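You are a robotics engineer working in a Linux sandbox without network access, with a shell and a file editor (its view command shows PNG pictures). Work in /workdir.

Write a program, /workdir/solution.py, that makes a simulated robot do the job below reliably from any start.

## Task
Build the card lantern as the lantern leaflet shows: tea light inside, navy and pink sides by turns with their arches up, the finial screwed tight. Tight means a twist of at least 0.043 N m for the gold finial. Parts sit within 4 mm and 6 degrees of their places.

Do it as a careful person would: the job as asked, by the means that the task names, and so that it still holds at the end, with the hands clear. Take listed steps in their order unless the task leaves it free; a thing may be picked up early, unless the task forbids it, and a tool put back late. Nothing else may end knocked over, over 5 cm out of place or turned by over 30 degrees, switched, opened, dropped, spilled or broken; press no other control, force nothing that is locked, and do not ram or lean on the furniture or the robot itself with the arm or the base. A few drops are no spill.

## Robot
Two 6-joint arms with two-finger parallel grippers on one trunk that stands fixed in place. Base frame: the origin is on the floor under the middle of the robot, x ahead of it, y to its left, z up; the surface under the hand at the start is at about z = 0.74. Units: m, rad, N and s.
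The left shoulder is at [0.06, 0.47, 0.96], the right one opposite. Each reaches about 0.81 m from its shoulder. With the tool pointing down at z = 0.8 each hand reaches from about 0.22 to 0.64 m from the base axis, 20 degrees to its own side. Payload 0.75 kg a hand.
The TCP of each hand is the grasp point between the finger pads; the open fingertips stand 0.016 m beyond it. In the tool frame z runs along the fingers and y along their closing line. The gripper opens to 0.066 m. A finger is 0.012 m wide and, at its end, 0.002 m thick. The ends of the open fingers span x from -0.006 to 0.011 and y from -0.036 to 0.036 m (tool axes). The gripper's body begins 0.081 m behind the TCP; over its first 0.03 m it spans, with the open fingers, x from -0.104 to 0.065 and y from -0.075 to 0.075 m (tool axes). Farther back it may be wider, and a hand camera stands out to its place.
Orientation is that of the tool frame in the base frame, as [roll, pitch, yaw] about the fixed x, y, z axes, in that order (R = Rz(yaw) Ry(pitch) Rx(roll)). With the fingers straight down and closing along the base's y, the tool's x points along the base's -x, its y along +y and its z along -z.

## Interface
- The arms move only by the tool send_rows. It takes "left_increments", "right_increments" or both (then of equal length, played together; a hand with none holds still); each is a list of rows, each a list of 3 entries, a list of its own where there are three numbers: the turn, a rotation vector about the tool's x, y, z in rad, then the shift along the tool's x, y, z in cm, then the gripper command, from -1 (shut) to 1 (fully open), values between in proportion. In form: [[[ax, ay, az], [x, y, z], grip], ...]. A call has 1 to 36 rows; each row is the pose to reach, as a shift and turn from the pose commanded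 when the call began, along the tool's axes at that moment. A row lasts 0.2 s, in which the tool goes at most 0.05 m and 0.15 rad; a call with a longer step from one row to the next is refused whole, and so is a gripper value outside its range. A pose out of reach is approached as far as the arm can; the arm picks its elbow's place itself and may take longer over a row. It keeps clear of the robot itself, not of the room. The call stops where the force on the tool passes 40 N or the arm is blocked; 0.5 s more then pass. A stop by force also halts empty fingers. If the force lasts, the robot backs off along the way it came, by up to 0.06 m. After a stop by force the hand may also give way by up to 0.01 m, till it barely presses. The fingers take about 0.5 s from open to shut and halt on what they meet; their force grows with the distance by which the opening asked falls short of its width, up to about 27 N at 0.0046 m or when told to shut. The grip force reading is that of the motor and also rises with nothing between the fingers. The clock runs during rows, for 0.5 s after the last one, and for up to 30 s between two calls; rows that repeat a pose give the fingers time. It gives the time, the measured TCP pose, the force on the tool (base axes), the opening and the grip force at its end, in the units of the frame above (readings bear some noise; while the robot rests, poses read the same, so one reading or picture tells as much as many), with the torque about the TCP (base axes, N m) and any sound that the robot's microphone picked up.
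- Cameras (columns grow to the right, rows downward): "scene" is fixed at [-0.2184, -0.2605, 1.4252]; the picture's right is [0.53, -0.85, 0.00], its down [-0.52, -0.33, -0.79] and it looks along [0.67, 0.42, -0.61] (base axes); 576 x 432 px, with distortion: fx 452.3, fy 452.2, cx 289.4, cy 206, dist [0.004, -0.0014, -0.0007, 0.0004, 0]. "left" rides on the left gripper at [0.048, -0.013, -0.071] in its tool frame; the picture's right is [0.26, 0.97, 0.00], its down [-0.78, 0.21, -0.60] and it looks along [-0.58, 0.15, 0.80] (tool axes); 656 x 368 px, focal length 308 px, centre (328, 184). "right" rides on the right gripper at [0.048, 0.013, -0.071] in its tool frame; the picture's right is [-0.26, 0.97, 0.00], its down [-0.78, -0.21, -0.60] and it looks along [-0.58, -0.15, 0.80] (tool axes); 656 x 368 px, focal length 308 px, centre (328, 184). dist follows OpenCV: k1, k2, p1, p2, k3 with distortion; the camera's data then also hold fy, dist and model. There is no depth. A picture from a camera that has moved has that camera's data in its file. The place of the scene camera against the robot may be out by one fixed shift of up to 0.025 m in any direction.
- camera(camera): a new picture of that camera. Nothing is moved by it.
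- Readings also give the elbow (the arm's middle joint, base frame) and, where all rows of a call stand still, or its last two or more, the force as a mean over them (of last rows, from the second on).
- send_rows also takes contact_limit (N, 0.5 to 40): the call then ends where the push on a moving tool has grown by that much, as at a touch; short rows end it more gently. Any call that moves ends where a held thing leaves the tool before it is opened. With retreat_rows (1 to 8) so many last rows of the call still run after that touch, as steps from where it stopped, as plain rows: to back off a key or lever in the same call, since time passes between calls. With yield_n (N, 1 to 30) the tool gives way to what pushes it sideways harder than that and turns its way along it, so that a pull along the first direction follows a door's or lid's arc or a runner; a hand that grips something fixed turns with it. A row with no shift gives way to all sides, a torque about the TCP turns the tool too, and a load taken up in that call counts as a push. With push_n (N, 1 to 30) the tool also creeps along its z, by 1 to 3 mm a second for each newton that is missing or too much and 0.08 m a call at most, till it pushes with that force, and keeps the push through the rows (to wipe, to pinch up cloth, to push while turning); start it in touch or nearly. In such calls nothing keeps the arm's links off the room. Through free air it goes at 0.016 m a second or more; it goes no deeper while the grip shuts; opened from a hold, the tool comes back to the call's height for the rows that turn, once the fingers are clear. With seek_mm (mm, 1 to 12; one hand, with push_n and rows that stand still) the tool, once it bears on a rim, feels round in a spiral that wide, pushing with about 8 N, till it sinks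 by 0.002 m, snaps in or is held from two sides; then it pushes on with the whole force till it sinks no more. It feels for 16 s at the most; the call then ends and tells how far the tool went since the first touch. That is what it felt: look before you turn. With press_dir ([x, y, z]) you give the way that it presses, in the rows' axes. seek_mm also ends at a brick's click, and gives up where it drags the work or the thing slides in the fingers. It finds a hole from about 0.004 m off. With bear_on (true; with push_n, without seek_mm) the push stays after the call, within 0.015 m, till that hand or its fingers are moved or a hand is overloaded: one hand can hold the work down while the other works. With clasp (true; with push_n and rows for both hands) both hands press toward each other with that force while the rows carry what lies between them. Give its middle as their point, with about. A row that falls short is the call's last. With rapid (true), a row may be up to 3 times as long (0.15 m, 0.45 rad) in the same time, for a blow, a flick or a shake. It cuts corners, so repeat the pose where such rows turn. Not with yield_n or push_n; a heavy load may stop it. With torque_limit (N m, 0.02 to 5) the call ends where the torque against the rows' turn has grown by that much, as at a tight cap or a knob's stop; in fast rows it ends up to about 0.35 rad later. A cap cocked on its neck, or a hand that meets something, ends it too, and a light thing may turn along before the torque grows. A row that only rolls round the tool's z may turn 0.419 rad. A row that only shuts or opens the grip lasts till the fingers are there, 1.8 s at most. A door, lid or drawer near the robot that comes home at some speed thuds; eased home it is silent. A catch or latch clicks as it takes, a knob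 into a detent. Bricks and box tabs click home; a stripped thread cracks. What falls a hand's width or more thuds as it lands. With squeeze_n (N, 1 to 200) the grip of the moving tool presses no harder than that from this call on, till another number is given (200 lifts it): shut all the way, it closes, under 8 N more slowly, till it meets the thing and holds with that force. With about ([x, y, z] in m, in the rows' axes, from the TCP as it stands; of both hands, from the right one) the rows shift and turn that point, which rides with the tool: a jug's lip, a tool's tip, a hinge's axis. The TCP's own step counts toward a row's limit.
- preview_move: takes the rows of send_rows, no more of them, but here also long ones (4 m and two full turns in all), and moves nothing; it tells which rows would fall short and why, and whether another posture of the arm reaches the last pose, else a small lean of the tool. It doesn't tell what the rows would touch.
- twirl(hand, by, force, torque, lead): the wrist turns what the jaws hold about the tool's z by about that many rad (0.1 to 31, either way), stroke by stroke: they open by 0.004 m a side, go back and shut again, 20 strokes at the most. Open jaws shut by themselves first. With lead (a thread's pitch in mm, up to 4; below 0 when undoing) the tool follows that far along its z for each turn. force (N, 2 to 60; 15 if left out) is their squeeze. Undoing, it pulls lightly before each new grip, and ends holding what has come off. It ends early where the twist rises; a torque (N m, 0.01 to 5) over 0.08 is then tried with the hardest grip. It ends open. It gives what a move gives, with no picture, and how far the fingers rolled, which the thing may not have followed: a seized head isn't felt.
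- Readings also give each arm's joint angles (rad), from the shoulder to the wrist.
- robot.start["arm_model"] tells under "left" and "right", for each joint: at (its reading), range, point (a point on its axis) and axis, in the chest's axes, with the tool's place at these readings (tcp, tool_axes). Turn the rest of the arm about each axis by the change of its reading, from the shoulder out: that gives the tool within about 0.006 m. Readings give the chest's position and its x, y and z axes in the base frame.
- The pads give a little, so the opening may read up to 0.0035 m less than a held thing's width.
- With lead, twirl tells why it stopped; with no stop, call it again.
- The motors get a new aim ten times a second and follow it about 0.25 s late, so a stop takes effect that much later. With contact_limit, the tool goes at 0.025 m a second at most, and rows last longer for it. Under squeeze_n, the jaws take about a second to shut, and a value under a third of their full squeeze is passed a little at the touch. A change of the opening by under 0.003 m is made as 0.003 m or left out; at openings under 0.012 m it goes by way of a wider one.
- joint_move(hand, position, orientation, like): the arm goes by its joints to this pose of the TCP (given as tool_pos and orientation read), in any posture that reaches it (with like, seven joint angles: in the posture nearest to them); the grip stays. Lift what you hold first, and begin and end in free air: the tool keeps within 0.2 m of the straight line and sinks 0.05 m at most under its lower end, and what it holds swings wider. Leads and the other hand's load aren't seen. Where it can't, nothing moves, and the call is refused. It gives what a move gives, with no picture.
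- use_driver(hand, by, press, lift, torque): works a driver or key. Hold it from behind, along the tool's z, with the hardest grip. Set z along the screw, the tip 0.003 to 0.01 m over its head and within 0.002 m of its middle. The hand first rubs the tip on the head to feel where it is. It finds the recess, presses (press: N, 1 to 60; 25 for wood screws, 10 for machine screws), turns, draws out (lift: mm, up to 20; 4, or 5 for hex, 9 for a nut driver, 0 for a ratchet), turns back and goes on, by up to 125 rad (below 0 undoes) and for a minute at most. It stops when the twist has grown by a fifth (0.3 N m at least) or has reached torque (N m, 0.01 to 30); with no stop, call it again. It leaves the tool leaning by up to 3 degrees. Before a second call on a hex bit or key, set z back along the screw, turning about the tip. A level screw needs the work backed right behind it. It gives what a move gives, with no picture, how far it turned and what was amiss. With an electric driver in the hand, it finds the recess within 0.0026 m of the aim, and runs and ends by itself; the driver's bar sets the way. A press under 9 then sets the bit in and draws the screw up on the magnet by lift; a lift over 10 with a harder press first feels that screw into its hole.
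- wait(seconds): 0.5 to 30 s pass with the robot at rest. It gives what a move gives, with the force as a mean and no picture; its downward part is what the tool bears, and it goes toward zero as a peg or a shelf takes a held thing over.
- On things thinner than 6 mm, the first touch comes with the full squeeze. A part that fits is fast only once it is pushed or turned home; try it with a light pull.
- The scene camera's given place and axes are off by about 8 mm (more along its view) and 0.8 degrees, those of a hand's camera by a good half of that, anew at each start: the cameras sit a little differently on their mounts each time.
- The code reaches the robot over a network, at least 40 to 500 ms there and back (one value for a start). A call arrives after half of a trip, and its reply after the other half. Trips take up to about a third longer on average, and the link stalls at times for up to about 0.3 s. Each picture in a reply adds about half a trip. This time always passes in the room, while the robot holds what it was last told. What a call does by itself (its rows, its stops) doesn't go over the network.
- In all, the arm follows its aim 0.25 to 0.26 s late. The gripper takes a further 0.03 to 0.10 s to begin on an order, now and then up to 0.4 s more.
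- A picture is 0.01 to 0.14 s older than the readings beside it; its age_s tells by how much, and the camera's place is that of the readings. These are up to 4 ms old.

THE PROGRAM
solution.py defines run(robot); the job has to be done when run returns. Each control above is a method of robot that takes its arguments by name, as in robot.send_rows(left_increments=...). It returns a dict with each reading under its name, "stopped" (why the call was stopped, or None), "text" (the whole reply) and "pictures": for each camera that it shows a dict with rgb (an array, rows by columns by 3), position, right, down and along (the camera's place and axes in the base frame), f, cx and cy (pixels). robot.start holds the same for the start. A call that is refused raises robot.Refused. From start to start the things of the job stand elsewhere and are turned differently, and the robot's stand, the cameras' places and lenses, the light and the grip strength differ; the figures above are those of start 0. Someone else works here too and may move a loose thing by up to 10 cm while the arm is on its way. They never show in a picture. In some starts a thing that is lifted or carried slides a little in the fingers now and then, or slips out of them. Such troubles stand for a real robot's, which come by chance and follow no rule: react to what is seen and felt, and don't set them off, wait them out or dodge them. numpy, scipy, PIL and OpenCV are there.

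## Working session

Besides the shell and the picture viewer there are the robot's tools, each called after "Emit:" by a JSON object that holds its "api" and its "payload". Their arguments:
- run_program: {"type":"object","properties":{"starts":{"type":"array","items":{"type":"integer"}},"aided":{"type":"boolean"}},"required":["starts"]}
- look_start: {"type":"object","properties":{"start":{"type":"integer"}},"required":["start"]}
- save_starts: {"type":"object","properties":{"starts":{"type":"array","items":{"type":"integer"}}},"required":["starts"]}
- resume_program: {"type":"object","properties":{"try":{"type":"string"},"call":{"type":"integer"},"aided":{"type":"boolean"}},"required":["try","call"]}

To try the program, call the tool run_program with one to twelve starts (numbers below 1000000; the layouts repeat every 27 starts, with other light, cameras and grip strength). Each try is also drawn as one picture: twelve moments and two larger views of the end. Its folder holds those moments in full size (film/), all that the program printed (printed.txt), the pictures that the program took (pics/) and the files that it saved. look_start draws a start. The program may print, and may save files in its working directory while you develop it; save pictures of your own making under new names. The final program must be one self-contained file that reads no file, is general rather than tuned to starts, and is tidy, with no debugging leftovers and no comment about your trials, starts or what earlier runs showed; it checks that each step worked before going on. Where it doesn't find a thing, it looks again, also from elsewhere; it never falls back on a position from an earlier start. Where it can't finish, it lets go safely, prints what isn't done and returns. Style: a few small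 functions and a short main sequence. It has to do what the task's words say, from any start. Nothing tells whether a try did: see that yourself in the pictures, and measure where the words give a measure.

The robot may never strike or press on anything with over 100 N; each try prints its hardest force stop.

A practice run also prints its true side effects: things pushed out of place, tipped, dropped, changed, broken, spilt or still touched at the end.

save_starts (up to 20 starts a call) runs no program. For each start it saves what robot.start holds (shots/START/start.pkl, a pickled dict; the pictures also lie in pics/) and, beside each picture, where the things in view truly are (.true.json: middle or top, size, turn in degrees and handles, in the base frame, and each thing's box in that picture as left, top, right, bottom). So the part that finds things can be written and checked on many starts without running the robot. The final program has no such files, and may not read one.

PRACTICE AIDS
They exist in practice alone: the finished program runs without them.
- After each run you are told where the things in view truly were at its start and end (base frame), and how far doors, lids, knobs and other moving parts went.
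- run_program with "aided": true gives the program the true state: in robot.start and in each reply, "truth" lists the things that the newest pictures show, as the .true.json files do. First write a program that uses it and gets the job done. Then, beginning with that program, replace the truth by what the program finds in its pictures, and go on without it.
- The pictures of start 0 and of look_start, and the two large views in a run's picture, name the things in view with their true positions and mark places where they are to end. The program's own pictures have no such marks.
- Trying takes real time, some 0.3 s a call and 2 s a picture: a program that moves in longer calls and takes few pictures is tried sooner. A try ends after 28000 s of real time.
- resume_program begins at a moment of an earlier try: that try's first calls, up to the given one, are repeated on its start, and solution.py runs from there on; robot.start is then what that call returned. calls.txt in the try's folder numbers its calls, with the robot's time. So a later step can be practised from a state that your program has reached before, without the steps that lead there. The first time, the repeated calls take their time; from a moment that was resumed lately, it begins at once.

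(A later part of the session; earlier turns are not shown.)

```bash
cd /workdir && ls && wc -l src/* dev/*.py
```

```text
dev
mk.py
pics
runs
shots
solution.py
src
start0
   178 src/1_geometry.py
   125 src/2_parts.py
   240 src/3_vision.py
   150 src/4_arm.py
   154 src/5_plan.py
   121 src/6_hands.py
    78 src/7_steps.py
    10 dev/a1.py
    16 dev/a10.py
    17 dev/a11.py
     9 dev/a12.py
    18 dev/a2.py
    18 dev/a3.py
    34 dev/a4.py
    11 dev/a5.py
    32 dev/a6.py
    14 dev/a7.py
    18 dev/a8.py
    16 dev/a9.py
  1048 dev/core.py
    10 dev/crop.py
    28 dev/e0.py
    67 dev/e1.py
    36 dev/e2.py
    14 dev/e3.py
    25 dev/e4.py
    70 dev/geo.py
    59 dev/geo2.py
    32 dev/geo3.py
    71 dev/harness.py
    10 dev/jp.py
    10 dev/ld.py
    64 dev/lib0.py
    12 dev/mont.py
    23 dev/plt.py
     9 dev/sheet.py
    13 dev/show.py
    11 dev/syn.py
    31 dev/t1.py
     8 dev/t2.py
    16 dev/t3.py
    24 dev/t4.py
    16 dev/t5.py
    16 dev/tr.py
    83 dev/v0.py
    18 dev/zoom.py
  3083 total
```

```bash
cd /workdir && cat src/1_geometry.py src/2_parts.py
```

```text
"""Builds the card lantern with two arms.

Both hand cameras match edge models of the parts, and one Kalman filter keeps
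the poses of all things together with the errors of the arms and cameras.
Lengths are in mm, poses are 4 x 4 matrices.
"""
from itertools import product

import cv2
import numpy as np
from scipy.ndimage import gaussian_filter1d
from scipy.spatial.transform import Rotation

EYE = np.eye(4)
DEG = np.pi / 180
RNG = np.random.default_rng(0)


class Trouble(Exception):
    """A step did not work."""


# ---------------------------------------------------------------- geometry

def shift(x=0., y=0., z=0.):
    return np.array([[1, 0, 0, x], [0, 1, 0, y], [0, 0, 1, z], [0, 0, 0, 1.]])


def rx(a):
    c, s = np.cos(a), np.sin(a)
    return np.array([[1, 0, 0, 0], [0, c, -s, 0], [0, s, c, 0], [0, 0, 0, 1]])


def ry(a):
    c, s = np.cos(a), np.sin(a)
    return np.array([[c, 0, s, 0], [0, 1, 0, 0], [-s, 0, c, 0], [0, 0, 0, 1]])


def rz(a):
    c, s = np.cos(a), np.sin(a)
    return np.array([[c, -s, 0, 0], [s, c, 0, 0], [0, 0, 1, 0], [0, 0, 0, 1]])


def frame(axes, origin):
    u, _, v = np.linalg.svd(axes)
    T = shift(*origin)
    T[:3, :3] = u @ v
    return T


def inv(T):
    out = shift(*(-T[:3, 3] @ T[:3, :3]))
    out[:3, :3] = T[:3, :3].T
    return out


def apply(T, points):
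    return np.asarray(points) @ T[:3, :3].T + T[:3, 3]


def twist(v):
    """The pose for a shift v[:3] and a rotation vector v[3:]."""
    T = shift(*v[:3])
    T[:3, :3] = cv2.Rodrigues(np.array(v[3:], float))[0]
    return T


def untwist(T):
    return np.concatenate([T[:3, 3], Rotation.from_matrix(T[:3, :3]).as_rotvec()])


def norm(v):
    return np.linalg.norm(v, axis=-1)


def unit(v):
    return v / (norm(v)[..., None] + 1e-12)


def lever(points):
    """How points move with a small twist: an array of 3 x 6 matrices."""
    axes = np.broadcast_to(np.eye(3), (len(points), 3, 3))
    return np.concatenate([axes, np.cross(axes, points[:, None]).swapaxes(1, 2)], 2)


def ngon(radius, n, phase=0.):
    a = phase * DEG + 2 * np.pi * np.arange(n) / n
    return radius * np.c_[np.cos(a), np.sin(a)]


def hexagon(radius):
    return ngon(radius, 6, 30)


def rect(x0, x1, y0, y1):
    return np.array([[x0, y0], [x1, y0], [x1, y1], [x0, y1]], float)


def trigon(face, corner):
    """A triangle with cut corners, by the distances of its faces and corner flats."""
    half = (corner - face / 2) / np.sin(60 * DEG)
    return np.vstack([[[face, -half], [face, half]] @ rz(120 * DEG * k)[:2, :2].T for k in range(3)])


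class Shape:
    """Edges to find in pictures, and convex solids that hide things or are in the way.

    An edge holds its two ends, the normals of its two faces, whether it shows
    only as an outline, and its slack: how far the real edge may lie off it.
    """

    def __init__(self):
        self.edges, self.solids, self.points = np.zeros((0, 14)), [], np.zeros((0, 3))

    def add(self, a, b, n1, n2, smooth, slack):
        one = np.ones((len(a), 1))
        self.edges = np.r_[self.edges, np.c_[a, b, n1 * one, n2 * one, smooth * one[:, 0], slack * one]]

    def lines(self, corners, T, slack, closed=True):
        """Lines on the face that lies in the x-y plane of T."""
        a = apply(T, np.c_[corners, np.zeros(len(corners))])
        ends = (a, np.roll(a, -1, 0)) if closed else (a[::2], a[1::2])
        self.add(*ends, T[:3, 2], T[:3, 2], False, slack)
        return self

    def loft(self, sections, T=EYE, slack=None, skip=(), solid=True):
        """A body through sections (outline, height); without slack it has no edges to find."""
        rings = [apply(T, np.c_[p, np.full(len(p), z)]) for p, z in sections]
        ends = [np.roll(r, -1, 0) for r in rings]
        sides = [unit(np.cross(ends[k] - rings[k] + ends[k + 1] - rings[k + 1], rings[k + 1] - rings[k]))
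                 for k in range(len(rings) - 1)]
        up = np.tile(T[:3, 2], (len(rings[0]), 1))
        faces = [-up, *sides, up]
        around = [(rings[k], ends[k], faces[k], faces[k + 1]) for k in range(len(rings))]
        along = [(rings[k], rings[k + 1], np.roll(n, 1, 0), n) for k, n in enumerate(sides)]
        for k, (a, b, n1, n2) in enumerate(around + along):
            if slack is not None and k not in skip:
                self.add(a, b, n1, n2, (n1 * n2).sum(1) > 0.9, slack)
            if solid and (k < len(rings) or len(a) < 12):
                steps = np.linspace(0, 1, int(norm(b - a).max() / 6) + 2)[:-1, None, None]
                self.points = np.r_[self.points, (a + steps * (b - a)).reshape(-1, 3)]
        if solid:
            n, p = np.vstack([*sides, -up[0], up[0]]), np.vstack([*rings[:-1], rings[0][0], rings[-1][0]])
            self.solids.append(np.c_[n, -(n * p).sum(1)])
        return self

    def prism(self, outline, z0, z1, T=EYE, slack=None, **kw):
        return self.loft([(outline, z0), (outline, z1)], T, slack, **kw)


class Bulk:
    """The solids of several shapes at their poses."""

    def __init__(self, placed):
        solids = [s @ back for shape, T in placed for back in [inv(T)] for s in shape.solids]
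        self.planes = np.vstack(solids).astype('f')
        self.starts = np.cumsum([0] + [len(s) for s in solids[:-1]])
        self.points = np.vstack([apply(T, shape.points) for shape, T in placed])

    def heights(self, points):
        return self.planes[:, :3] @ points.T.astype('f') + self.planes[:, 3:]

    def distance(self, points):
        return np.maximum.reduceat(self.heights(points), self.starts).min(0)

    def gap(self, other):
        def near(a, b):
            close = ((a.points > b.points.min(0) - 40) & (a.points < b.points.max(0) + 40)).all(1)
            return b.distance(a.points[close]).min(initial=40)
        return min(near(self, other), near(other, self))

    def hides(self, points, eye):
        a, b = self.heights(eye[None]) + 0.3, self.heights(points) + 0.3
        t = a / (a - b + np.float32(1e-9))
        enter = np.maximum.reduceat(np.where(a > 0, np.where(b > 0, 2, t), 0), self.starts)
        leave = np.minimum.reduceat(np.where((a <= 0) & (b > 0), t, 1), self.starts)
        return (enter < leave).any(0)


# ------------------------------------------------- the kit and the robot's body

PLINTH_TOP, POST_LENGTH, CARD_HEIGHT = 18., 121., 100.
SOCKETS = [rz((30 + 60 * k) * DEG) @ shift(52) for k in range(6)]
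STAND = [shift(x, y) @ rz(np.pi) for x in (17, 75) for y in (160, 212, 264)]
RACK = [shift(x, y) for x in (13, 79) for y in (-130, -206, -282)]
RING_REST = shift(-117, 205, 9)
MAT = rect(-215, 125, -317, 317)


def plinth_shape():
    s = Shape().prism(hexagon(70), 0, PLINTH_TOP, slack=0.05, skip=[0])
    for T in SOCKETS:
        s.lines(trigon(5.8, 8.8), T @ shift(z=PLINTH_TOP), 0.05)
    return s.lines(ngon(19.6, 32), shift(z=PLINTH_TOP), 0.1)


def board_shape():
    """The board with all that is fixed on it; its origin is under the plinth's middle."""
    s = Shape().prism(rect(-1, 93.2, 142, 282), 0, 18, slack=0.2, skip=[0])
    for T in RACK:
        s.prism(rect(-8.5, 8.5, -19, 19), 0, 16, T)
    for y in (-330, 317):
        s.prism(rect(-215, 125, y, y + 13), 0, 14)
    return s.lines([[125, -300], [125, 300], [-215, -300], [-215, 300]], EYE, 1., closed=False)


def post_shape():
    s = Shape().prism(trigon(5.5, 8.5), 0, POST_LENGTH, slack=0.05)
    for k in range(3):
        s.lines([[z, y] for y in (-1.2, 1.2) for z in (0, -POST_LENGTH)],
                rz(120 * DEG * k) @ shift(5.5) @ ry(90 * DEG), 0.1, closed=False)
    return s


def card_shape():
    return Shape().prism(rect(-1, 1, -23, 23), 0, CARD_HEIGHT, slack=0.05)


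def ring_shape():
    s = Shape().prism(hexagon(68), 0, 7, slack=0.05, solid=False).lines(hexagon(34), shift(z=7), 0.05)
    for k, T in enumerate(SOCKETS):
        s.lines(trigon(6.07, 9.07), T @ shift(z=7), 0.05)
        s.prism(np.array([[29.4, -17], [58.9, -34], [58.9, 34], [29.4, 17]]), 0, 7, rz(60 * DEG * k))
    return s


def roof_shape():
    s = Shape().loft([(hexagon(71), 8.5), (hexagon(14.9), 38.7)], slack=0.3, skip=[1, 2])
    s.prism(hexagon(14.9), 38.7, 52.5, slack=0.1).prism(ngon(2.75, 16), 52.5, 60, slack=0.1)
    return s.prism(hexagon(33), 0, 8.5)


def tea_light_shape():
    return Shape().prism(ngon(18.5, 32), 0, 17.5, slack=0.2).prism(ngon(4, 6), 17.5, 36)


def finial_shape():
    return Shape().loft([(ngon(r, 20), z) for r, z in ((8, 0), (11, 5), (11, 15), (9, 20), (1, 22))], slack=0.5)


BOARD, PLINTH, POST, CARD, RING = board_shape(), plinth_shape(), post_shape(), card_shape(), ring_shape()
ROOF, TEA_LIGHT, FINIAL = roof_shape(), tea_light_shape(), finial_shape()
ROOM = Shape().prism(rect(-260, 400, -600, 700), -60, 0).loft(
    [(rect(185, 400, -500, 600), 0), (rect(260, 400, -500, 600), 350)])
ROOM.points = ROOM.points[:1]

FINGER = Shape().loft([(rect(-27, 27, 0, 28), -80), (rect(-19, 19, 0, 23), -40)]).loft(
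    [(rect(-19, 19, 0, 23), -40), (rect(-5.5, 5.5, 0, 2), 16)])
PALM = Shape().prism(rect(-22, 22, -75, 75), -108, -75).prism(rect(-30, 24, -28, 28), -225, -80)
PALM.prism(rect(-104, -25, -32, 32), -137, -92).prism(rect(20, 65, -25, 25), -97, -74)
LINK = Shape().prism(rect(-30, 30, -35, 35), -20, 300)
HAND_CAMERA = {side: frame([[.25573 * s, -.77551, -.57722], [.96675, .20508 * s, .15277 * s], [0, -.59709, .80217]],
                           [48.12, -12.72 * s, -70.74]) for side, s in (('left', 1), ('right', -1))}


def hand_parts(tool, opening):
    return [(PALM, tool), (FINGER, tool @ shift(y=opening / 2)), (FINGER, tool @ rz(np.pi) @ shift(y=opening / 2))]


class Chain:
    """The kinematics of one arm."""

    LOW = np.array([-3., -1.8, 0.35, -3., -1.8, -3.])
    HIGH = np.array([3., 1.21, 3., 3., 2.15, 3.])
    SOFTNESS = np.array([7, 7, 4, 30, 9, 50])
    ELBOW, FOREARM, HAND = np.array([59.55, 0, 300]), 300., 199.7

    def __init__(self, shoulder):
        self.shoulder = shoulder

    def links(self, q):
        upper = shift(*self.shoulder) @ rz(q[0]) @ ry(q[1])
        fore = upper @ shift(*self.ELBOW) @ ry(q[2])
        return upper, fore, fore @ shift(z=self.FOREARM) @ rz(q[3]) @ ry(q[4]) @ rz(q[5]) @ shift(z=self.HAND)

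    def tool(self, q):
        return self.links(q)[2]

    def solve(self, T, near):
        """The joint angles for a tool pose that are nearest to `near`, or None."""
        w = T[:3, 3] - self.HAND * T[:3, 2] - self.shoulder
        a, b, lean = norm(self.ELBOW), self.FOREARM, np.arctan2(self.ELBOW[0], self.ELBOW[2])
        cos = (w @ w - a * a - b * b) / (2 * a * b)
        if cos > 1:
            return None
        bend, pan = np.arccos(max(cos, -1)), np.arctan2(w[1], w[0])
        rise = np.arctan2(np.hypot(w[0], w[1]), w[2]) - np.arctan2(b * np.sin(bend), a + b * np.cos(bend))
        M = (rz(pan) @ ry(rise + bend)).T @ T
        q = np.array([pan, rise - lean, bend + lean, np.arctan2(M[1, 2], M[0, 2]),
                      np.arccos(np.clip(M[2, 2], -1, 1)), np.arctan2(M[2, 1], -M[2, 0])])
        both = (np.array([q, q * [1, 1, 1, 1, -1, 1] + [0, 0, 0, np.pi, 0, np.pi]]) + np.pi) % (2 * np.pi) - np.pi
        return both[np.abs(both - near).sum(1).argmin()]

    def sag(self, q):
        """How far gravity pulls each joint off its command."""
        elbow = (self.ELBOW[0] * np.cos(q[1]) + self.ELBOW[2] * np.sin(q[1])) / 1000
        s, c = np.sin(q[1] + q[2]), np.cos(q[1] + q[2])
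        hand = s * np.cos(q[4]) + c * np.cos(q[3]) * np.sin(q[4])
        fore = 3.31 * s + 0.74 * hand
        roll = -0.74 * s * np.sin(q[3]) * np.sin(q[4])
        pitch = 0.74 * (c * np.sin(q[4]) + s * np.cos(q[3]) * np.cos(q[4]))
        return np.array([0, 3.05 * (fore + 19.1 * elbow), 1.75 * fore, 20 * roll, 2 + 4 * pitch, 0]) / 1000
```

```bash
cd /workdir && cat src/3_vision.py
```

```text
# ------------------------------------------------------------------ estimation

class World:
    """A Kalman filter over the poses of the things and the errors of the arms and cameras."""

    def __init__(self):
        self.x, self.P = np.zeros(0), np.zeros((0, 0))
        self.things, self.arms, self.board, self.plinth = [], [], None, None

    def states(self, sigmas):
        index = len(self.x) + np.arange(len(sigmas))
        self.x, self.P = np.pad(self.x, (0, len(index))), np.pad(self.P, (0, len(index)))
        self.loosen(index, sigmas)
        return index

    def loosen(self, index, sigmas, keep=0.):
        """Forgets all but the share `keep` of these states and adds the doubt `sigmas`."""
        self.x[index] *= keep
        self.P[index] *= keep
        self.P[:, index] *= keep
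        self.P[index, index] += np.square(sigmas)

    def relative(self, a, b):
        """The pose of b in a, and how it changes with the states."""
        A, B = a.pose(self.x), b.pose(self.x)
        T, J = inv(A) @ B, np.zeros((6, len(self.x)))
        in_a, in_b = set(a.depends()), set(b.depends())
        for i in in_a | in_b:
            x = self.x.copy()
            x[i] += 1e-5
            D = inv(T) @ inv(a.pose(x) if i in in_a else A) @ (b.pose(x) if i in in_b else B) / 1e-5
            J[:, i] = *D[:3, 3], D[2, 1], D[0, 2], D[1, 0]
        return T, J

    def gain(self, J, H, P):
        return P @ J.T @ np.linalg.inv(np.eye(6) + H @ J @ P @ J.T)

    def fuse(self, a, b, seen, H, pull):
        """Takes in a pose of b in a, with the curvature H and the slope `pull` of its likelihood."""
        prior = self.x
        for _ in range(3):
            T, J = self.relative(a, b)
            K = self.gain(J, H, self.P)
            self.x = prior + K @ (pull + H @ (untwist(inv(T) @ seen) + J @ (self.x - prior)))
        self.P = self.P - K @ H @ J @ self.P
        self.P = (self.P + self.P.T) / 2

    def placed(self, without=()):
        return [(t.shape, t.pose()) for t in self.things if t not in without]


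def doubt(mm, degrees):
    return np.r_[np.broadcast_to(mm, 3), np.broadcast_to(degrees, 3) * DEG]


class Node:
    """A frame with an uncertain pose in its parent's frame."""

    def __init__(self, world, parent, rest, sigmas):
        self.world, self.parent, self.rest, self.index = world, parent, rest, world.states(sigmas)

    def depends(self):
        return [*self.index, *(self.parent.depends() if self.parent else [])]

    def local(self, x=None):
        return self.rest @ twist((self.world.x if x is None else x)[self.index])

    def pose(self, x=None):
        return (self.parent.pose(x) if self.parent else EYE) @ self.local(x)

    def attach(self, parent, rest, sigmas):
        self.parent, self.rest = parent, rest
        self.world.loosen(self.index, sigmas)


class Thing(Node):
    def __init__(self, world, name, shape, parent, rest, sigmas):
        super().__init__(world, parent, rest, sigmas)
        self.name, self.shape = name, shape
        world.things.append(self)


class Lens:
    """Projects the edges of shapes into a camera's picture."""

    def __init__(self, focal, centre, size):
        self.focal, self.centre, self.size = focal, np.array(centre) - 0.5, np.array(size)

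    def project(self, points):
        return self.focal * points[..., :2] / np.maximum(points[..., 2:], 1) + self.centre

    def samples(self, shape, T, step=3.):
        """Points on the edges that face the camera: (edge, point, pixel, normal in the picture)."""
        a, b, n1, n2 = np.split(shape.edges[:, :12], 4, 1)
        view = inv(T)[:3, 3] - (a + b) / 2
        front1, front2 = (view * n1).sum(1) > 0, (view * n2).sum(1) > 0
        A, B = apply(T, a), apply(T, b)
        length = np.clip(norm(self.project(A) - self.project(B)), 1e-3, 600)
        shown = np.where(shape.edges[:, 12] > 0, front1 != front2, front1 | front2) & (length > 1.5)
        count = shown * np.clip((length - 3) // step, 1, 120 // step).astype(int)
        edge = np.repeat(np.arange(len(a)), count)
        rank = np.arange(len(edge)) - np.repeat(np.cumsum(count) - count, count)
        t = 0.5 + ((rank + 0.5) / count[edge] - 0.5) * np.maximum(1 - 3 / length[edge], 0)
        points = a[edge] + (b - a)[edge] * t[:, None]
        seen = apply(T, points)
        pixels = self.project(seen)
        along = unit(self.project(seen + 1e-3 * (B - A)[edge]) - pixels)
        keep = (seen[:, 2] > 20) & (pixels > 4).all(1) & (pixels < self.size - 5).all(1)
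        return edge[keep], points[keep], pixels[keep], along[keep, ::-1] * [-1, 1]

    def flow(self, T, points):
        """How the pixels of points move with a small twist of their thing."""
        p = apply(T, points)
        slope = np.concatenate([np.broadcast_to(np.eye(2), (len(p), 2, 2)), -p[:, :2, None] / p[:, 2:, None]], 2)
        return self.focal / p[:, 2:, None] * slope @ T[:3, :3] @ lever(points)

    def visible(self, shape, T, others, step=3.):
        """The samples that neither the shape itself nor `others` (in the camera's frame) hide."""
        found = self.samples(shape, T, step)
        points, eye = apply(T, found[1]), np.zeros(3)
        keep = ~Bulk([(shape, T)]).hides(points, eye)
        keep[keep] = ~others.hides(points[keep], eye)
        return [v[keep] for v in found]

    def weights(self, shape, T, edge, points, pixels, normals):
        """The weight of each sample: none where edges crowd, and little for each of many on one edge."""
        apart = pixels[:, None] - pixels
        across, along = (apart * normals[:, None]).sum(2), (apart * normals[:, None, ::-1] * [1, -1]).sum(2)
        crowded = ((np.abs(across) < 2.2) & (np.abs(along) < 2) & (np.abs(normals @ normals.T) > 0.98)
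                   & (edge[:, None] != edge)).any(1)
        bias = 0.1 ** 2 + (shape.edges[edge, 13] * self.focal / apply(T, points)[:, 2]) ** 2
        return np.where(crowded, 0.03, 1) / (0.2 ** 2 + bias * np.bincount(edge)[edge])


class Picture:
    """One picture, in which the things' edges are found and their poses measured."""

    def __init__(self, camera, data):
        rgb, focal, centre = np.ascontiguousarray(data['rgb']), data['f'], (data['cx'], data['cy'])
        if 'dist' in data:
            given = np.array([[focal, 0, centre[0]], [0, data['fy'], centre[1]], [0, 0, 1]])
            wanted = np.array([[focal, 0, centre[0]], [0, focal, centre[1]], [0, 0, 1]])
            rgb = cv2.undistort(rgb, given, np.array(data['dist']), None, wanted)
        self.camera, self.world, self.rgb = camera, camera.world, rgb.astype('f')
        self.lens = Lens(focal, centre, rgb.shape[1::-1])
        self.linear = 200 * (self.rgb / 200) ** 2.2
        soft = cv2.GaussianBlur(self.rgb, (0, 0), 0.8)
        gx, gy = cv2.Sobel(soft, -1, 1, 0) / 8, cv2.Sobel(soft, -1, 0, 1) / 8
        xx, xy, yy = (gx * gx).sum(2), (gx * gy).sum(2), (gy * gy).sum(2)
        strength, angle = np.sqrt(xx + yy), np.arctan2(2 * xy, xx - yy)
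        strength = strength ** 2 / (strength ** 2 + 7 ** 2)
        self.oriented = np.dstack([strength * np.exp(4 * np.cos(angle - k * np.pi / 4) - 4) for k in range(8)]).astype('f')
        self.blurred = {}

    def evidence(self, pixels, normals, blur):
        """How much of an edge of the right direction lies near these pixels."""
        if blur not in self.blurred:
            near = cv2.GaussianBlur(self.oriented, (0, 0), blur)
            self.blurred[blur] = np.pad(np.sqrt(near * (0.6 + blur) / 1.6), ((1, 1), (1, 1), (0, 0)))
        way = np.round(np.arctan2(normals[:, 1], normals[:, 0]) * 8 / np.pi).astype(int) % 8
        u = np.clip(pixels + 1.5, 0, self.lens.size + 1).astype(int)
        return self.blurred[blur][u[..., 1], u[..., 0], way]

    def offsets(self, pixels, normals, reach):
        """How far along each normal the nearest clear edge lies; nan where there is none."""
        s = np.arange(-reach - 2, reach + 2.1, 0.5)
        line = pixels[:, None] + normals[:, None] * s[:, None]
        side = normals[:, None, ::-1] * [1, -1]
        profile = sum(cv2.remap(self.linear, (line + k * side).astype('f'), None, cv2.INTER_CUBIC) for k in (-1, 0, 1)) / 3
        g = 2 * norm(gaussian_filter1d(profile, 1.2, axis=1, order=1))
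        contrast = (g / np.sqrt(np.maximum(norm(profile), 4)))[:, 1:-1]
        a, b, c = g[:, :-2], g[:, 1:-1], g[:, 2:]
        at = s[1:-1] + 0.25 * np.clip((a - c) / np.minimum(a - 2 * b + c, -1e-6), -2, 2)
        score = ((b > a) & (b >= c) & (contrast > 0.3) & (np.abs(at) <= reach)) \
            * np.sqrt(np.minimum(contrast, 2)) * np.exp(-(at / reach) ** 2)
        best = score.argmax(1)[:, None]
        return np.where(score.max(1) > 0, np.take_along_axis(at, best, 1)[:, 0], np.nan)

    def search(self, shape, T, S, others):
        """Likely poses within the doubt S round T, by annealing a swarm on the edge evidence."""
        _, points, pixels, normals = self.lens.visible(shape, T, others)
        if len(points) < 12:
            return []
        some = RNG.permutation(len(points))[:250]
        points, normals, root = points[some], normals[some], np.linalg.cholesky(S + 1e-12 * np.eye(6))
        _, spread, axes = np.linalg.svd((normals[:, None] @ self.lens.flow(T, points))[:, 0] @ root, full_matrices=False)
        spread, root = spread / np.sqrt(len(points)), root @ axes.T
        if norm(spread) < 0.7:
            return [T]
        swarm = RNG.normal(size=(1500, 6)) * 1.3
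        for blur in [b for b in (8, 8, 4, 4, 2, 2) if b < 0.6 * norm(spread)] + [1, 1, 0.5]:
            moves = swarm @ root.T
            turned = points.astype('f') @ (T[:3, :3] @ Rotation.from_rotvec(moves[:, 3:]).as_matrix()).swapaxes(1, 2).astype('f')
            pixels = self.lens.project(turned + apply(T, moves[:, :3])[:, None].astype('f'))
            score = self.evidence(pixels, normals, blur).mean(1) - 0.003 * (swarm ** 2).sum(1)
            best = swarm[np.argsort(-score)[:50]]
            jitter = RNG.normal(size=(1000, 6)) * np.minimum(0.6 * blur / (spread + 1e-9), 0.5)
            swarm = np.r_[best, np.tile(best, (20, 1)) + jitter]
        picks = [best[0]]
        for pick in best:
            if len(picks) < 3 and min(norm((pick - p) * spread) for p in picks) > 1.5:
                picks.append(pick)
        return [T @ twist(root @ p) for p in picks]

    def refine(self, shape, T, expected, S, others):
        """Fits the edges closely: (share of them found, pose, curvature and slope of the likelihood)."""
        stiff = np.linalg.inv(S + 1e-12 * np.eye(6))
        for reach in (3.5, 2.5, 2):
            edge, points, pixels, normals = self.lens.visible(shape, T, others)
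            if len(points) < 12:
                return 0, T, None, None
            found = self.offsets(pixels, normals, reach)
            weight = self.lens.weights(shape, T, edge, points, pixels, normals) * np.isfinite(found)
            aims = pixels + np.nan_to_num(found)[:, None] * normals
            for _ in range(3):
                miss = ((aims - self.lens.project(apply(T, points))) * normals).sum(1)
                J = (normals[:, None] @ self.lens.flow(T, points))[:, 0]
                WJ = J.T * weight / (1 + (miss / (0.3 * reach - 0.25)) ** 2)
                step = np.linalg.solve(WJ @ J + stiff, WJ @ miss + stiff @ untwist(inv(T) @ expected))
                T = T @ twist(step)
        good = np.isfinite(found) * np.exp(-(miss / 0.8) ** 2)
        return good.mean(), T, WJ @ J, WJ @ (miss - J @ step)

    def others(self, thing):
        placed = self.world.placed([thing]) + [part for arm in self.world.arms for part in arm.parts()]
        back = inv(self.camera.pose())
        return Bulk([(shape, back @ T) for shape, T in placed])

    def measure(self, thing, least=0.5):
        """Measures the thing's pose; tells whether it was seen."""
        T, J = self.world.relative(self.camera, thing)
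        S, others = J @ self.world.P @ J.T, self.others(thing)
        fits = [self.refine(thing.shape, start, T, S, others) for start in self.search(thing.shape, T, S, others)]
        share, *fit = max(fits, key=lambda f: f[0], default=[0])
        trace('fit', self, thing, share, T, S, fit)
        if share >= least:
            self.world.fuse(self.camera, thing, *fit)
        return share >= least
```

```bash
cd /workdir && cat src/4_arm.py src/5_plan.py
```

```text
# ------------------------------------------------------------------------ arms

class Arm(Node):
    """One arm. As a node it is the true tool frame, which lies off the readings."""

    def __init__(self, world, robot, side):
        super().__init__(world, None, EYE, doubt(0.5, 0.12))
        self.robot, self.side, self.sign = robot, side, 1 if side == 'left' else -1
        self.chain = Chain(1000 * np.array(robot.start['chest position']) + [60, 470 * self.sign, 0])
        self.offset, self.flex = world.states([2 * DEG] * 6), world.states([1.] * 4)
        self.camera = Node(world, self, HAND_CAMERA[side], doubt(4, 0.5))
        self.pads = Node(world, self, EYE, doubt(0, 0))
        self.q, self.held, self.exact = None, None, False
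        self.way, self.trim = np.ones(6), np.zeros((2, 6))
        self.read(robot.start)
        self.command, self.grip = self.chain.tool(self.q - self.chain.sag(self.q)), self.opening / 33 - 1
        world.arms.append(self)

    def read(self, reply):
        turn = Rotation.from_euler('xyz', reply[self.side + '_orientation']).as_matrix()
        rough = np.array(reply[self.side + '_joint angles'])[[0, 1, 3, 4, 5, 6]] * self.mirror()
        q = self.chain.solve(frame(turn, 1000 * np.array(reply[self.side + '_tool_pos'])), rough)
        q = rough if q is None or np.abs(q - rough).max() > 0.03 else q
        if self.q is not None:
            keep = np.exp(-0.005 - norm(q - self.q))
            self.world.loosen(self.index, doubt(0.5, 0.12) * np.sqrt(1 - keep ** 2), keep)
        self.q, self.opening = q, 1000 * reply[self.side + '_opening']

    def mirror(self):
        return np.array([-self.sign, 1, 1, -self.sign, 1, -self.sign])

    def depends(self):
        return [*self.index, *self.offset, *self.flex]

    def error(self, q, x):
        return x[self.offset] + self.chain.sag(q) * [0, *x[self.flex], 0]

    def pose(self, x=None, q=None):
        x, q = self.world.x if x is None else x, self.q if q is None else q
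        return self.chain.tool(q + self.error(q, x)) @ self.local(x)

    def parts(self, q=None, opening=None):
        q = self.q if q is None else q
        upper, fore, tool = self.chain.links(q + self.error(q, self.world.x))
        return hand_parts(tool @ self.local(), self.opening if opening is None else opening) + [(LINK, upper), (LINK, fore)]

    def reach(self, T, near=None):
        """The readings at which the tool truly is at T, or None."""
        q = self.chain.solve(T @ inv(self.local()), np.array([0, 0, 0, 0, 1, 0]) if near is None else near)
        if q is None:
            return None
        q = q - self.error(q, self.world.x)
        return q if (q > Chain.LOW).all() and (q < Chain.HIGH).all() else None

    def line(self, start, end, near, step=8.):
        """Joint angles along the straight way between two tool poses, or None."""
        move, path = untwist(inv(start) @ end), [near]
        count = int(max(norm(move[:3]) / step, norm(move[3:]) / 0.06)) + 1
        for k in range(1, count + 1):
            q = self.reach(start @ twist(move * k / count), path[-1])
            if q is None or np.abs(q - path[-1]).max() > 0.45:
                return None
            path.append(q)
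        return path[1:]

    def take(self, reply):
        for arm in self.world.arms:
            arm.read(reply)
        trace('reply', self, reply)
        return reply

    def send(self, commands, **options):
        """Plays commanded tool poses as rows."""
        poses = [self.command]
        for T in commands:
            start, move = poses[-1], untwist(inv(poses[-1]) @ T)
            count = int(max(norm(move[:3]) / 48, norm(move[3:]) / 0.14)) + 1
            poses += [start @ twist(move * (k + 1) / count) for k in range(count)]
        for k in range(1, len(poses), 36):
            moves = [untwist(inv(self.command) @ T).round(7) for T in poses[k:k + 36]]
            rows = [[m[3:].tolist(), (m[:3] / 10).tolist(), float(self.grip)] for m in moves]
            reply = self.take(self.robot.send_rows(**{self.side + '_increments': rows}, **options))
            self.command = poses[k:k + 36][-1]
            if reply['stopped'] or 'push_n' in options or any('out of reach' in key for key in reply):
                self.command, self.exact = self.chain.tool(self.q - self.chain.sag(self.q)), False
                break
        return reply

    def aim(self, q):
        """The command that takes the arm to q against gravity and friction."""
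        sag = self.chain.sag(q)
        friction = np.array([2.5, 8 + 340 * abs(sag[1]), 6, 3, 2.5, 3]) / 1000
        return self.chain.tool(q - sag + self.trim[0] + (friction + self.trim[1]) * self.way)

    def drive(self, path, free=True, **options):
        """Follows joint angles, a row each. In free air, what it misses by trims the next moves."""
        rows, furthest = [], self.q
        for q, ahead in zip(path, [*path[2:], path[-1], path[-1]]):
            back = (furthest - ahead) * self.way > 0.002
            self.way = np.where(back, -self.way, self.way)
            furthest = np.where((ahead - furthest) * self.way > 0, ahead, furthest)
            rows.append(self.aim(q))
        reply = self.send(rows, **options)
        if free and not reply['stopped']:
            error = np.clip(path[-1] - self.q, -0.02, 0.02)
            self.trim = np.clip(self.trim + [0.35 * error, 0.3 * error * self.way], -0.02, 0.02)
        return reply

    def go(self, T, step=8., **options):
        """Moves the tool straight to T."""
        path = self.line(self.pose(), T, self.q, step)
        if path is None:
            raise Trouble(f'the {self.side} arm cannot reach its aim')
        return self.drive(path, **options)

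    def exert(self, q, point, force):
        """How far to command the joints beyond q for a force (N) at a point of the tool frame."""
        J = np.array([apply(self.chain.tool(q + d), point) - apply(self.chain.tool(q), point) for d in 1e-5 * np.eye(6)])
        return Chain.SOFTNESS * (J @ force) / 10

    def hold(self):
        """The pose of the held thing in the tool frame."""
        return self.pads.local() @ self.held.local()

    def miss(self, T, points):
        return norm(apply(self.pose(), points) - apply(T, points)).max()

    def settle(self, T, within=1.2, points=((0, 0, 0),), tries=4):
        """Moves to T and corrects until the points (tool frame) are that near their places."""
        for _ in range(tries):
            if self.miss(T, points) < within:
                break
            self.go(T)

    def jump(self, q):
        """Goes by the joints, which also makes the commanded pose known again."""
        self.command, self.exact, self.trim = self.chain.tool(q - self.chain.sag(q)), True, 0 * self.trim
        self.take(self.robot.joint_move(
            hand=self.side, position=(self.command[:3, 3] / 1000).tolist(),
            orientation=Rotation.from_matrix(self.command[:3, :3]).as_euler('xyz').tolist(),
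            like=np.insert(q * self.mirror(), 2, 0).tolist()))

    def fingers(self, opening, **options):
        self.grip = float(np.clip(opening / 33 - 1, -1, 1))
        return self.send([self.command] * 2, **options)

    def picture(self):
        return Picture(self.camera, self.robot.camera(camera=self.side)['pictures'][self.side])


# -------------------------------------------------------------------- planning

def pointing(azimuth, tilt):
    """A tool with a level closing line, leaning from straight down toward an azimuth (degrees)."""
    return rz(azimuth * DEG) @ ry((180 - tilt) * DEG)


def partner(arm):
    return next(a for a in arm.world.arms if a is not arm)


def load(arm, tool):
    return [(arm.held.shape, tool @ arm.hold())] if arm.held else []


def body(arm, q, opening=None):
    return Bulk(arm.parts(q, opening) + load(arm, arm.pose(q=q)))


def surroundings(arm, without=(), other=True):
    """All that the arm must keep clear of."""
    world, mate = arm.world, partner(arm)
    placed = world.placed([arm.held, *without] + ([] if other else [mate.held]))
    return Bulk(placed + [(ROOM, world.board.pose())] + (mate.parts() if other else []))


def strain(q):
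    """How awkward a posture is: a stretched elbow, a straight wrist, joints near their ends."""
    over = [q[1] - 1.05, 0.9 - q[2], 0.5 - abs(q[4]), q[4] - 1.85, abs(q[3]) - 2, abs(q[5]) - 2]
    return np.maximum(over, 0) ** 2 @ [300, 12, 16, 60, 3, 3]


def between(arm, a, b, step):
    count = int(np.abs(b - a) @ [550, 550, 450, 200, 250, 100] / step / 1.5) + 1
    return [a + (b - a) * k / count for k in range(1, count + 1)]


def route(arm, goal, margin=25.):
    """Joint angles to pass on a free way to the goal, or None."""
    room = surroundings(arm)
    ends = [(arm.pose(q=q)[:3, 3], room.gap(body(arm, q))) for q in (arm.q, goal)]

    def free(a, b):
        for q in sorted(between(arm, a, b, 14), key=lambda _: RNG.random()):
            at = arm.pose(q=q)[:3, 3]
            if room.gap(body(arm, q)) < min(margin, *(0.7 * gap - 1 + 0.1 * norm(at - p) for p, gap in ends)):
                return False
        return True

    def exits(q):
        T, found = arm.pose(q=q), [q]
        back = unit((arm.chain.shoulder - T[:3, 3]) * [1, 1, 0])
        for up, far in ((60, 0), (50, 50), (130, 0), (130, 60), (20, 120), (130, 130), (220, 130)):
            via = arm.reach(shift(*(far * back + [0, 0, up])) @ T, q)
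            if via is not None and np.abs(via - q).max() < 1.5 and free(q, via):
                found.append(via)
        return found

    def length(way):
        return np.abs(np.diff(way, axis=0) * [3, 3, 2, 1, 1, 0.5]).max(1).sum()

    if free(arm.q, goal):
        return [goal]
    pairs = sorted(product(exits(arm.q), exits(goal)), key=lambda p: length([arm.q, *p, goal]))
    for middle in ([], [home(arm)]):
        for a, b in pairs:
            way = [a, *middle, b]
            if all(free(p, q) for p, q in zip(way, way[1:])):
                return [q for p, q in zip([arm.q, *way], [*way, goal]) if q is not p]
    return None


def home(arm):
    return arm.reach(shift(330, 330 * arm.sign, 1050) @ pointing(-25 * arm.sign, 15))


def travel(arm, goal, make_room=True):
    """Takes the arm through free air to these joint angles; the other one gives way if it has to."""
    if not arm.exact:
        arm.jump(arm.q)
    crowded = Bulk(partner(arm).parts()).gap(body(arm, goal)) < 30
    way = None if crowded and make_room else route(arm, goal)
    if way is None and make_room:
        travel(partner(arm), home(partner(arm)), False)
        way = route(arm, goal)
    if way is None:
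        raise Trouble(f'no free way for the {arm.side} arm')
    trace('route', arm, way)
    arm.trim *= 0.3
    path = [q for a, b in zip([arm.q, *way], way) for q in [*between(arm, a, b, 36), b]]
    if arm.drive(path[:-1])['stopped']:
        raise Trouble(f'the {arm.side} arm was stopped on its way')
    if np.abs(arm.q - goal).max() > 0.3:
        arm.jump(goal)


def information(lens, T, thing, others, origin):
    """What a picture would tell about a thing at T, for twists of the frame `origin` of the camera."""
    found = lens.visible(thing.shape, T, others, 6.)
    if len(found[0]) < 10:
        return np.zeros((6, 6))
    J = (found[3][:, None] @ lens.flow(origin, apply(inv(origin) @ T, found[1])))[:, 0]
    return J.T * lens.weights(thing.shape, T, *found) @ J


def views(arm, focus, distances=(170, 220, 280), clear=None):
    """Free postures from which the arm's camera looks at a point."""
    room, camera = surroundings(arm), HAND_CAMERA[arm.side]
    for azimuth, tilt, distance, low in product(range(-100, 101, 20), (0, 20, 35, 50), distances, (0, 0.35)):
        ray = distance * unit(np.array([0, -low, 1]))
        T = shift(*focus) @ pointing(azimuth - 30 * arm.sign, tilt) @ shift(*-apply(camera, ray))
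        q = arm.reach(T)
        if q is not None and strain(q) < 1.5:
            hand = body(arm, q, 66)
            if room.gap(hand) > 20 and (clear is None or clear.gap(hand) > 20):
                yield q


def observe(arm, thing, reference, points, wanted, clear=None, most=3):
    """Looks from the most telling places until these points of a thing are known against the reference."""
    world, arms, lens = arm.world, lever(np.array(points, float)), Lens(308, (328, 184), (656, 368))

    def spread(S):
        return np.sqrt(np.einsum('nij,jk,nik->', arms, S, arms) / len(arms))

    def outlook(q):
        back = inv(arm.pose(q=q) @ arm.camera.local())
        H = [information(lens, back @ t.pose(), t, Bulk([(s, back @ T) for s, T in rest[t] + arm.parts(q, 66)]),
                         back @ thing.pose()) for t in (thing, reference)]
        joint = H[0] - H[0] @ np.linalg.solve(H[0] + H[1] + np.diag(doubt(1, 0.2) ** -2), H[0])
        return spread(np.linalg.solve(np.eye(6) + S @ joint, S)) * (1 + 0.1 * norm(q - arm.q) + 0.1 * strain(q))

    used, seen = [], False
    for _ in range(most):
        J = world.relative(reference, thing)[1]
        S = J @ world.P @ J.T
        trace('spread', thing, spread(S))
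        if seen and spread(S) < wanted:
            break
        rest = {t: world.placed([t]) + partner(arm).parts() for t in (thing, reference)}
        focus = apply(thing.pose(), np.mean(points, 0))
        for q in sorted((q for q in views(arm, focus, clear=clear) if all(norm(q - u) > 0.3 for u in used)), key=outlook):
            if route(arm, q):
                travel(arm, q, False)
                used.append(q)
                picture = arm.picture()
                if reference is not world.board:
                    picture.measure(world.board)
                picture.measure(reference)
                seen |= picture.measure(thing)
                break
    return seen
```

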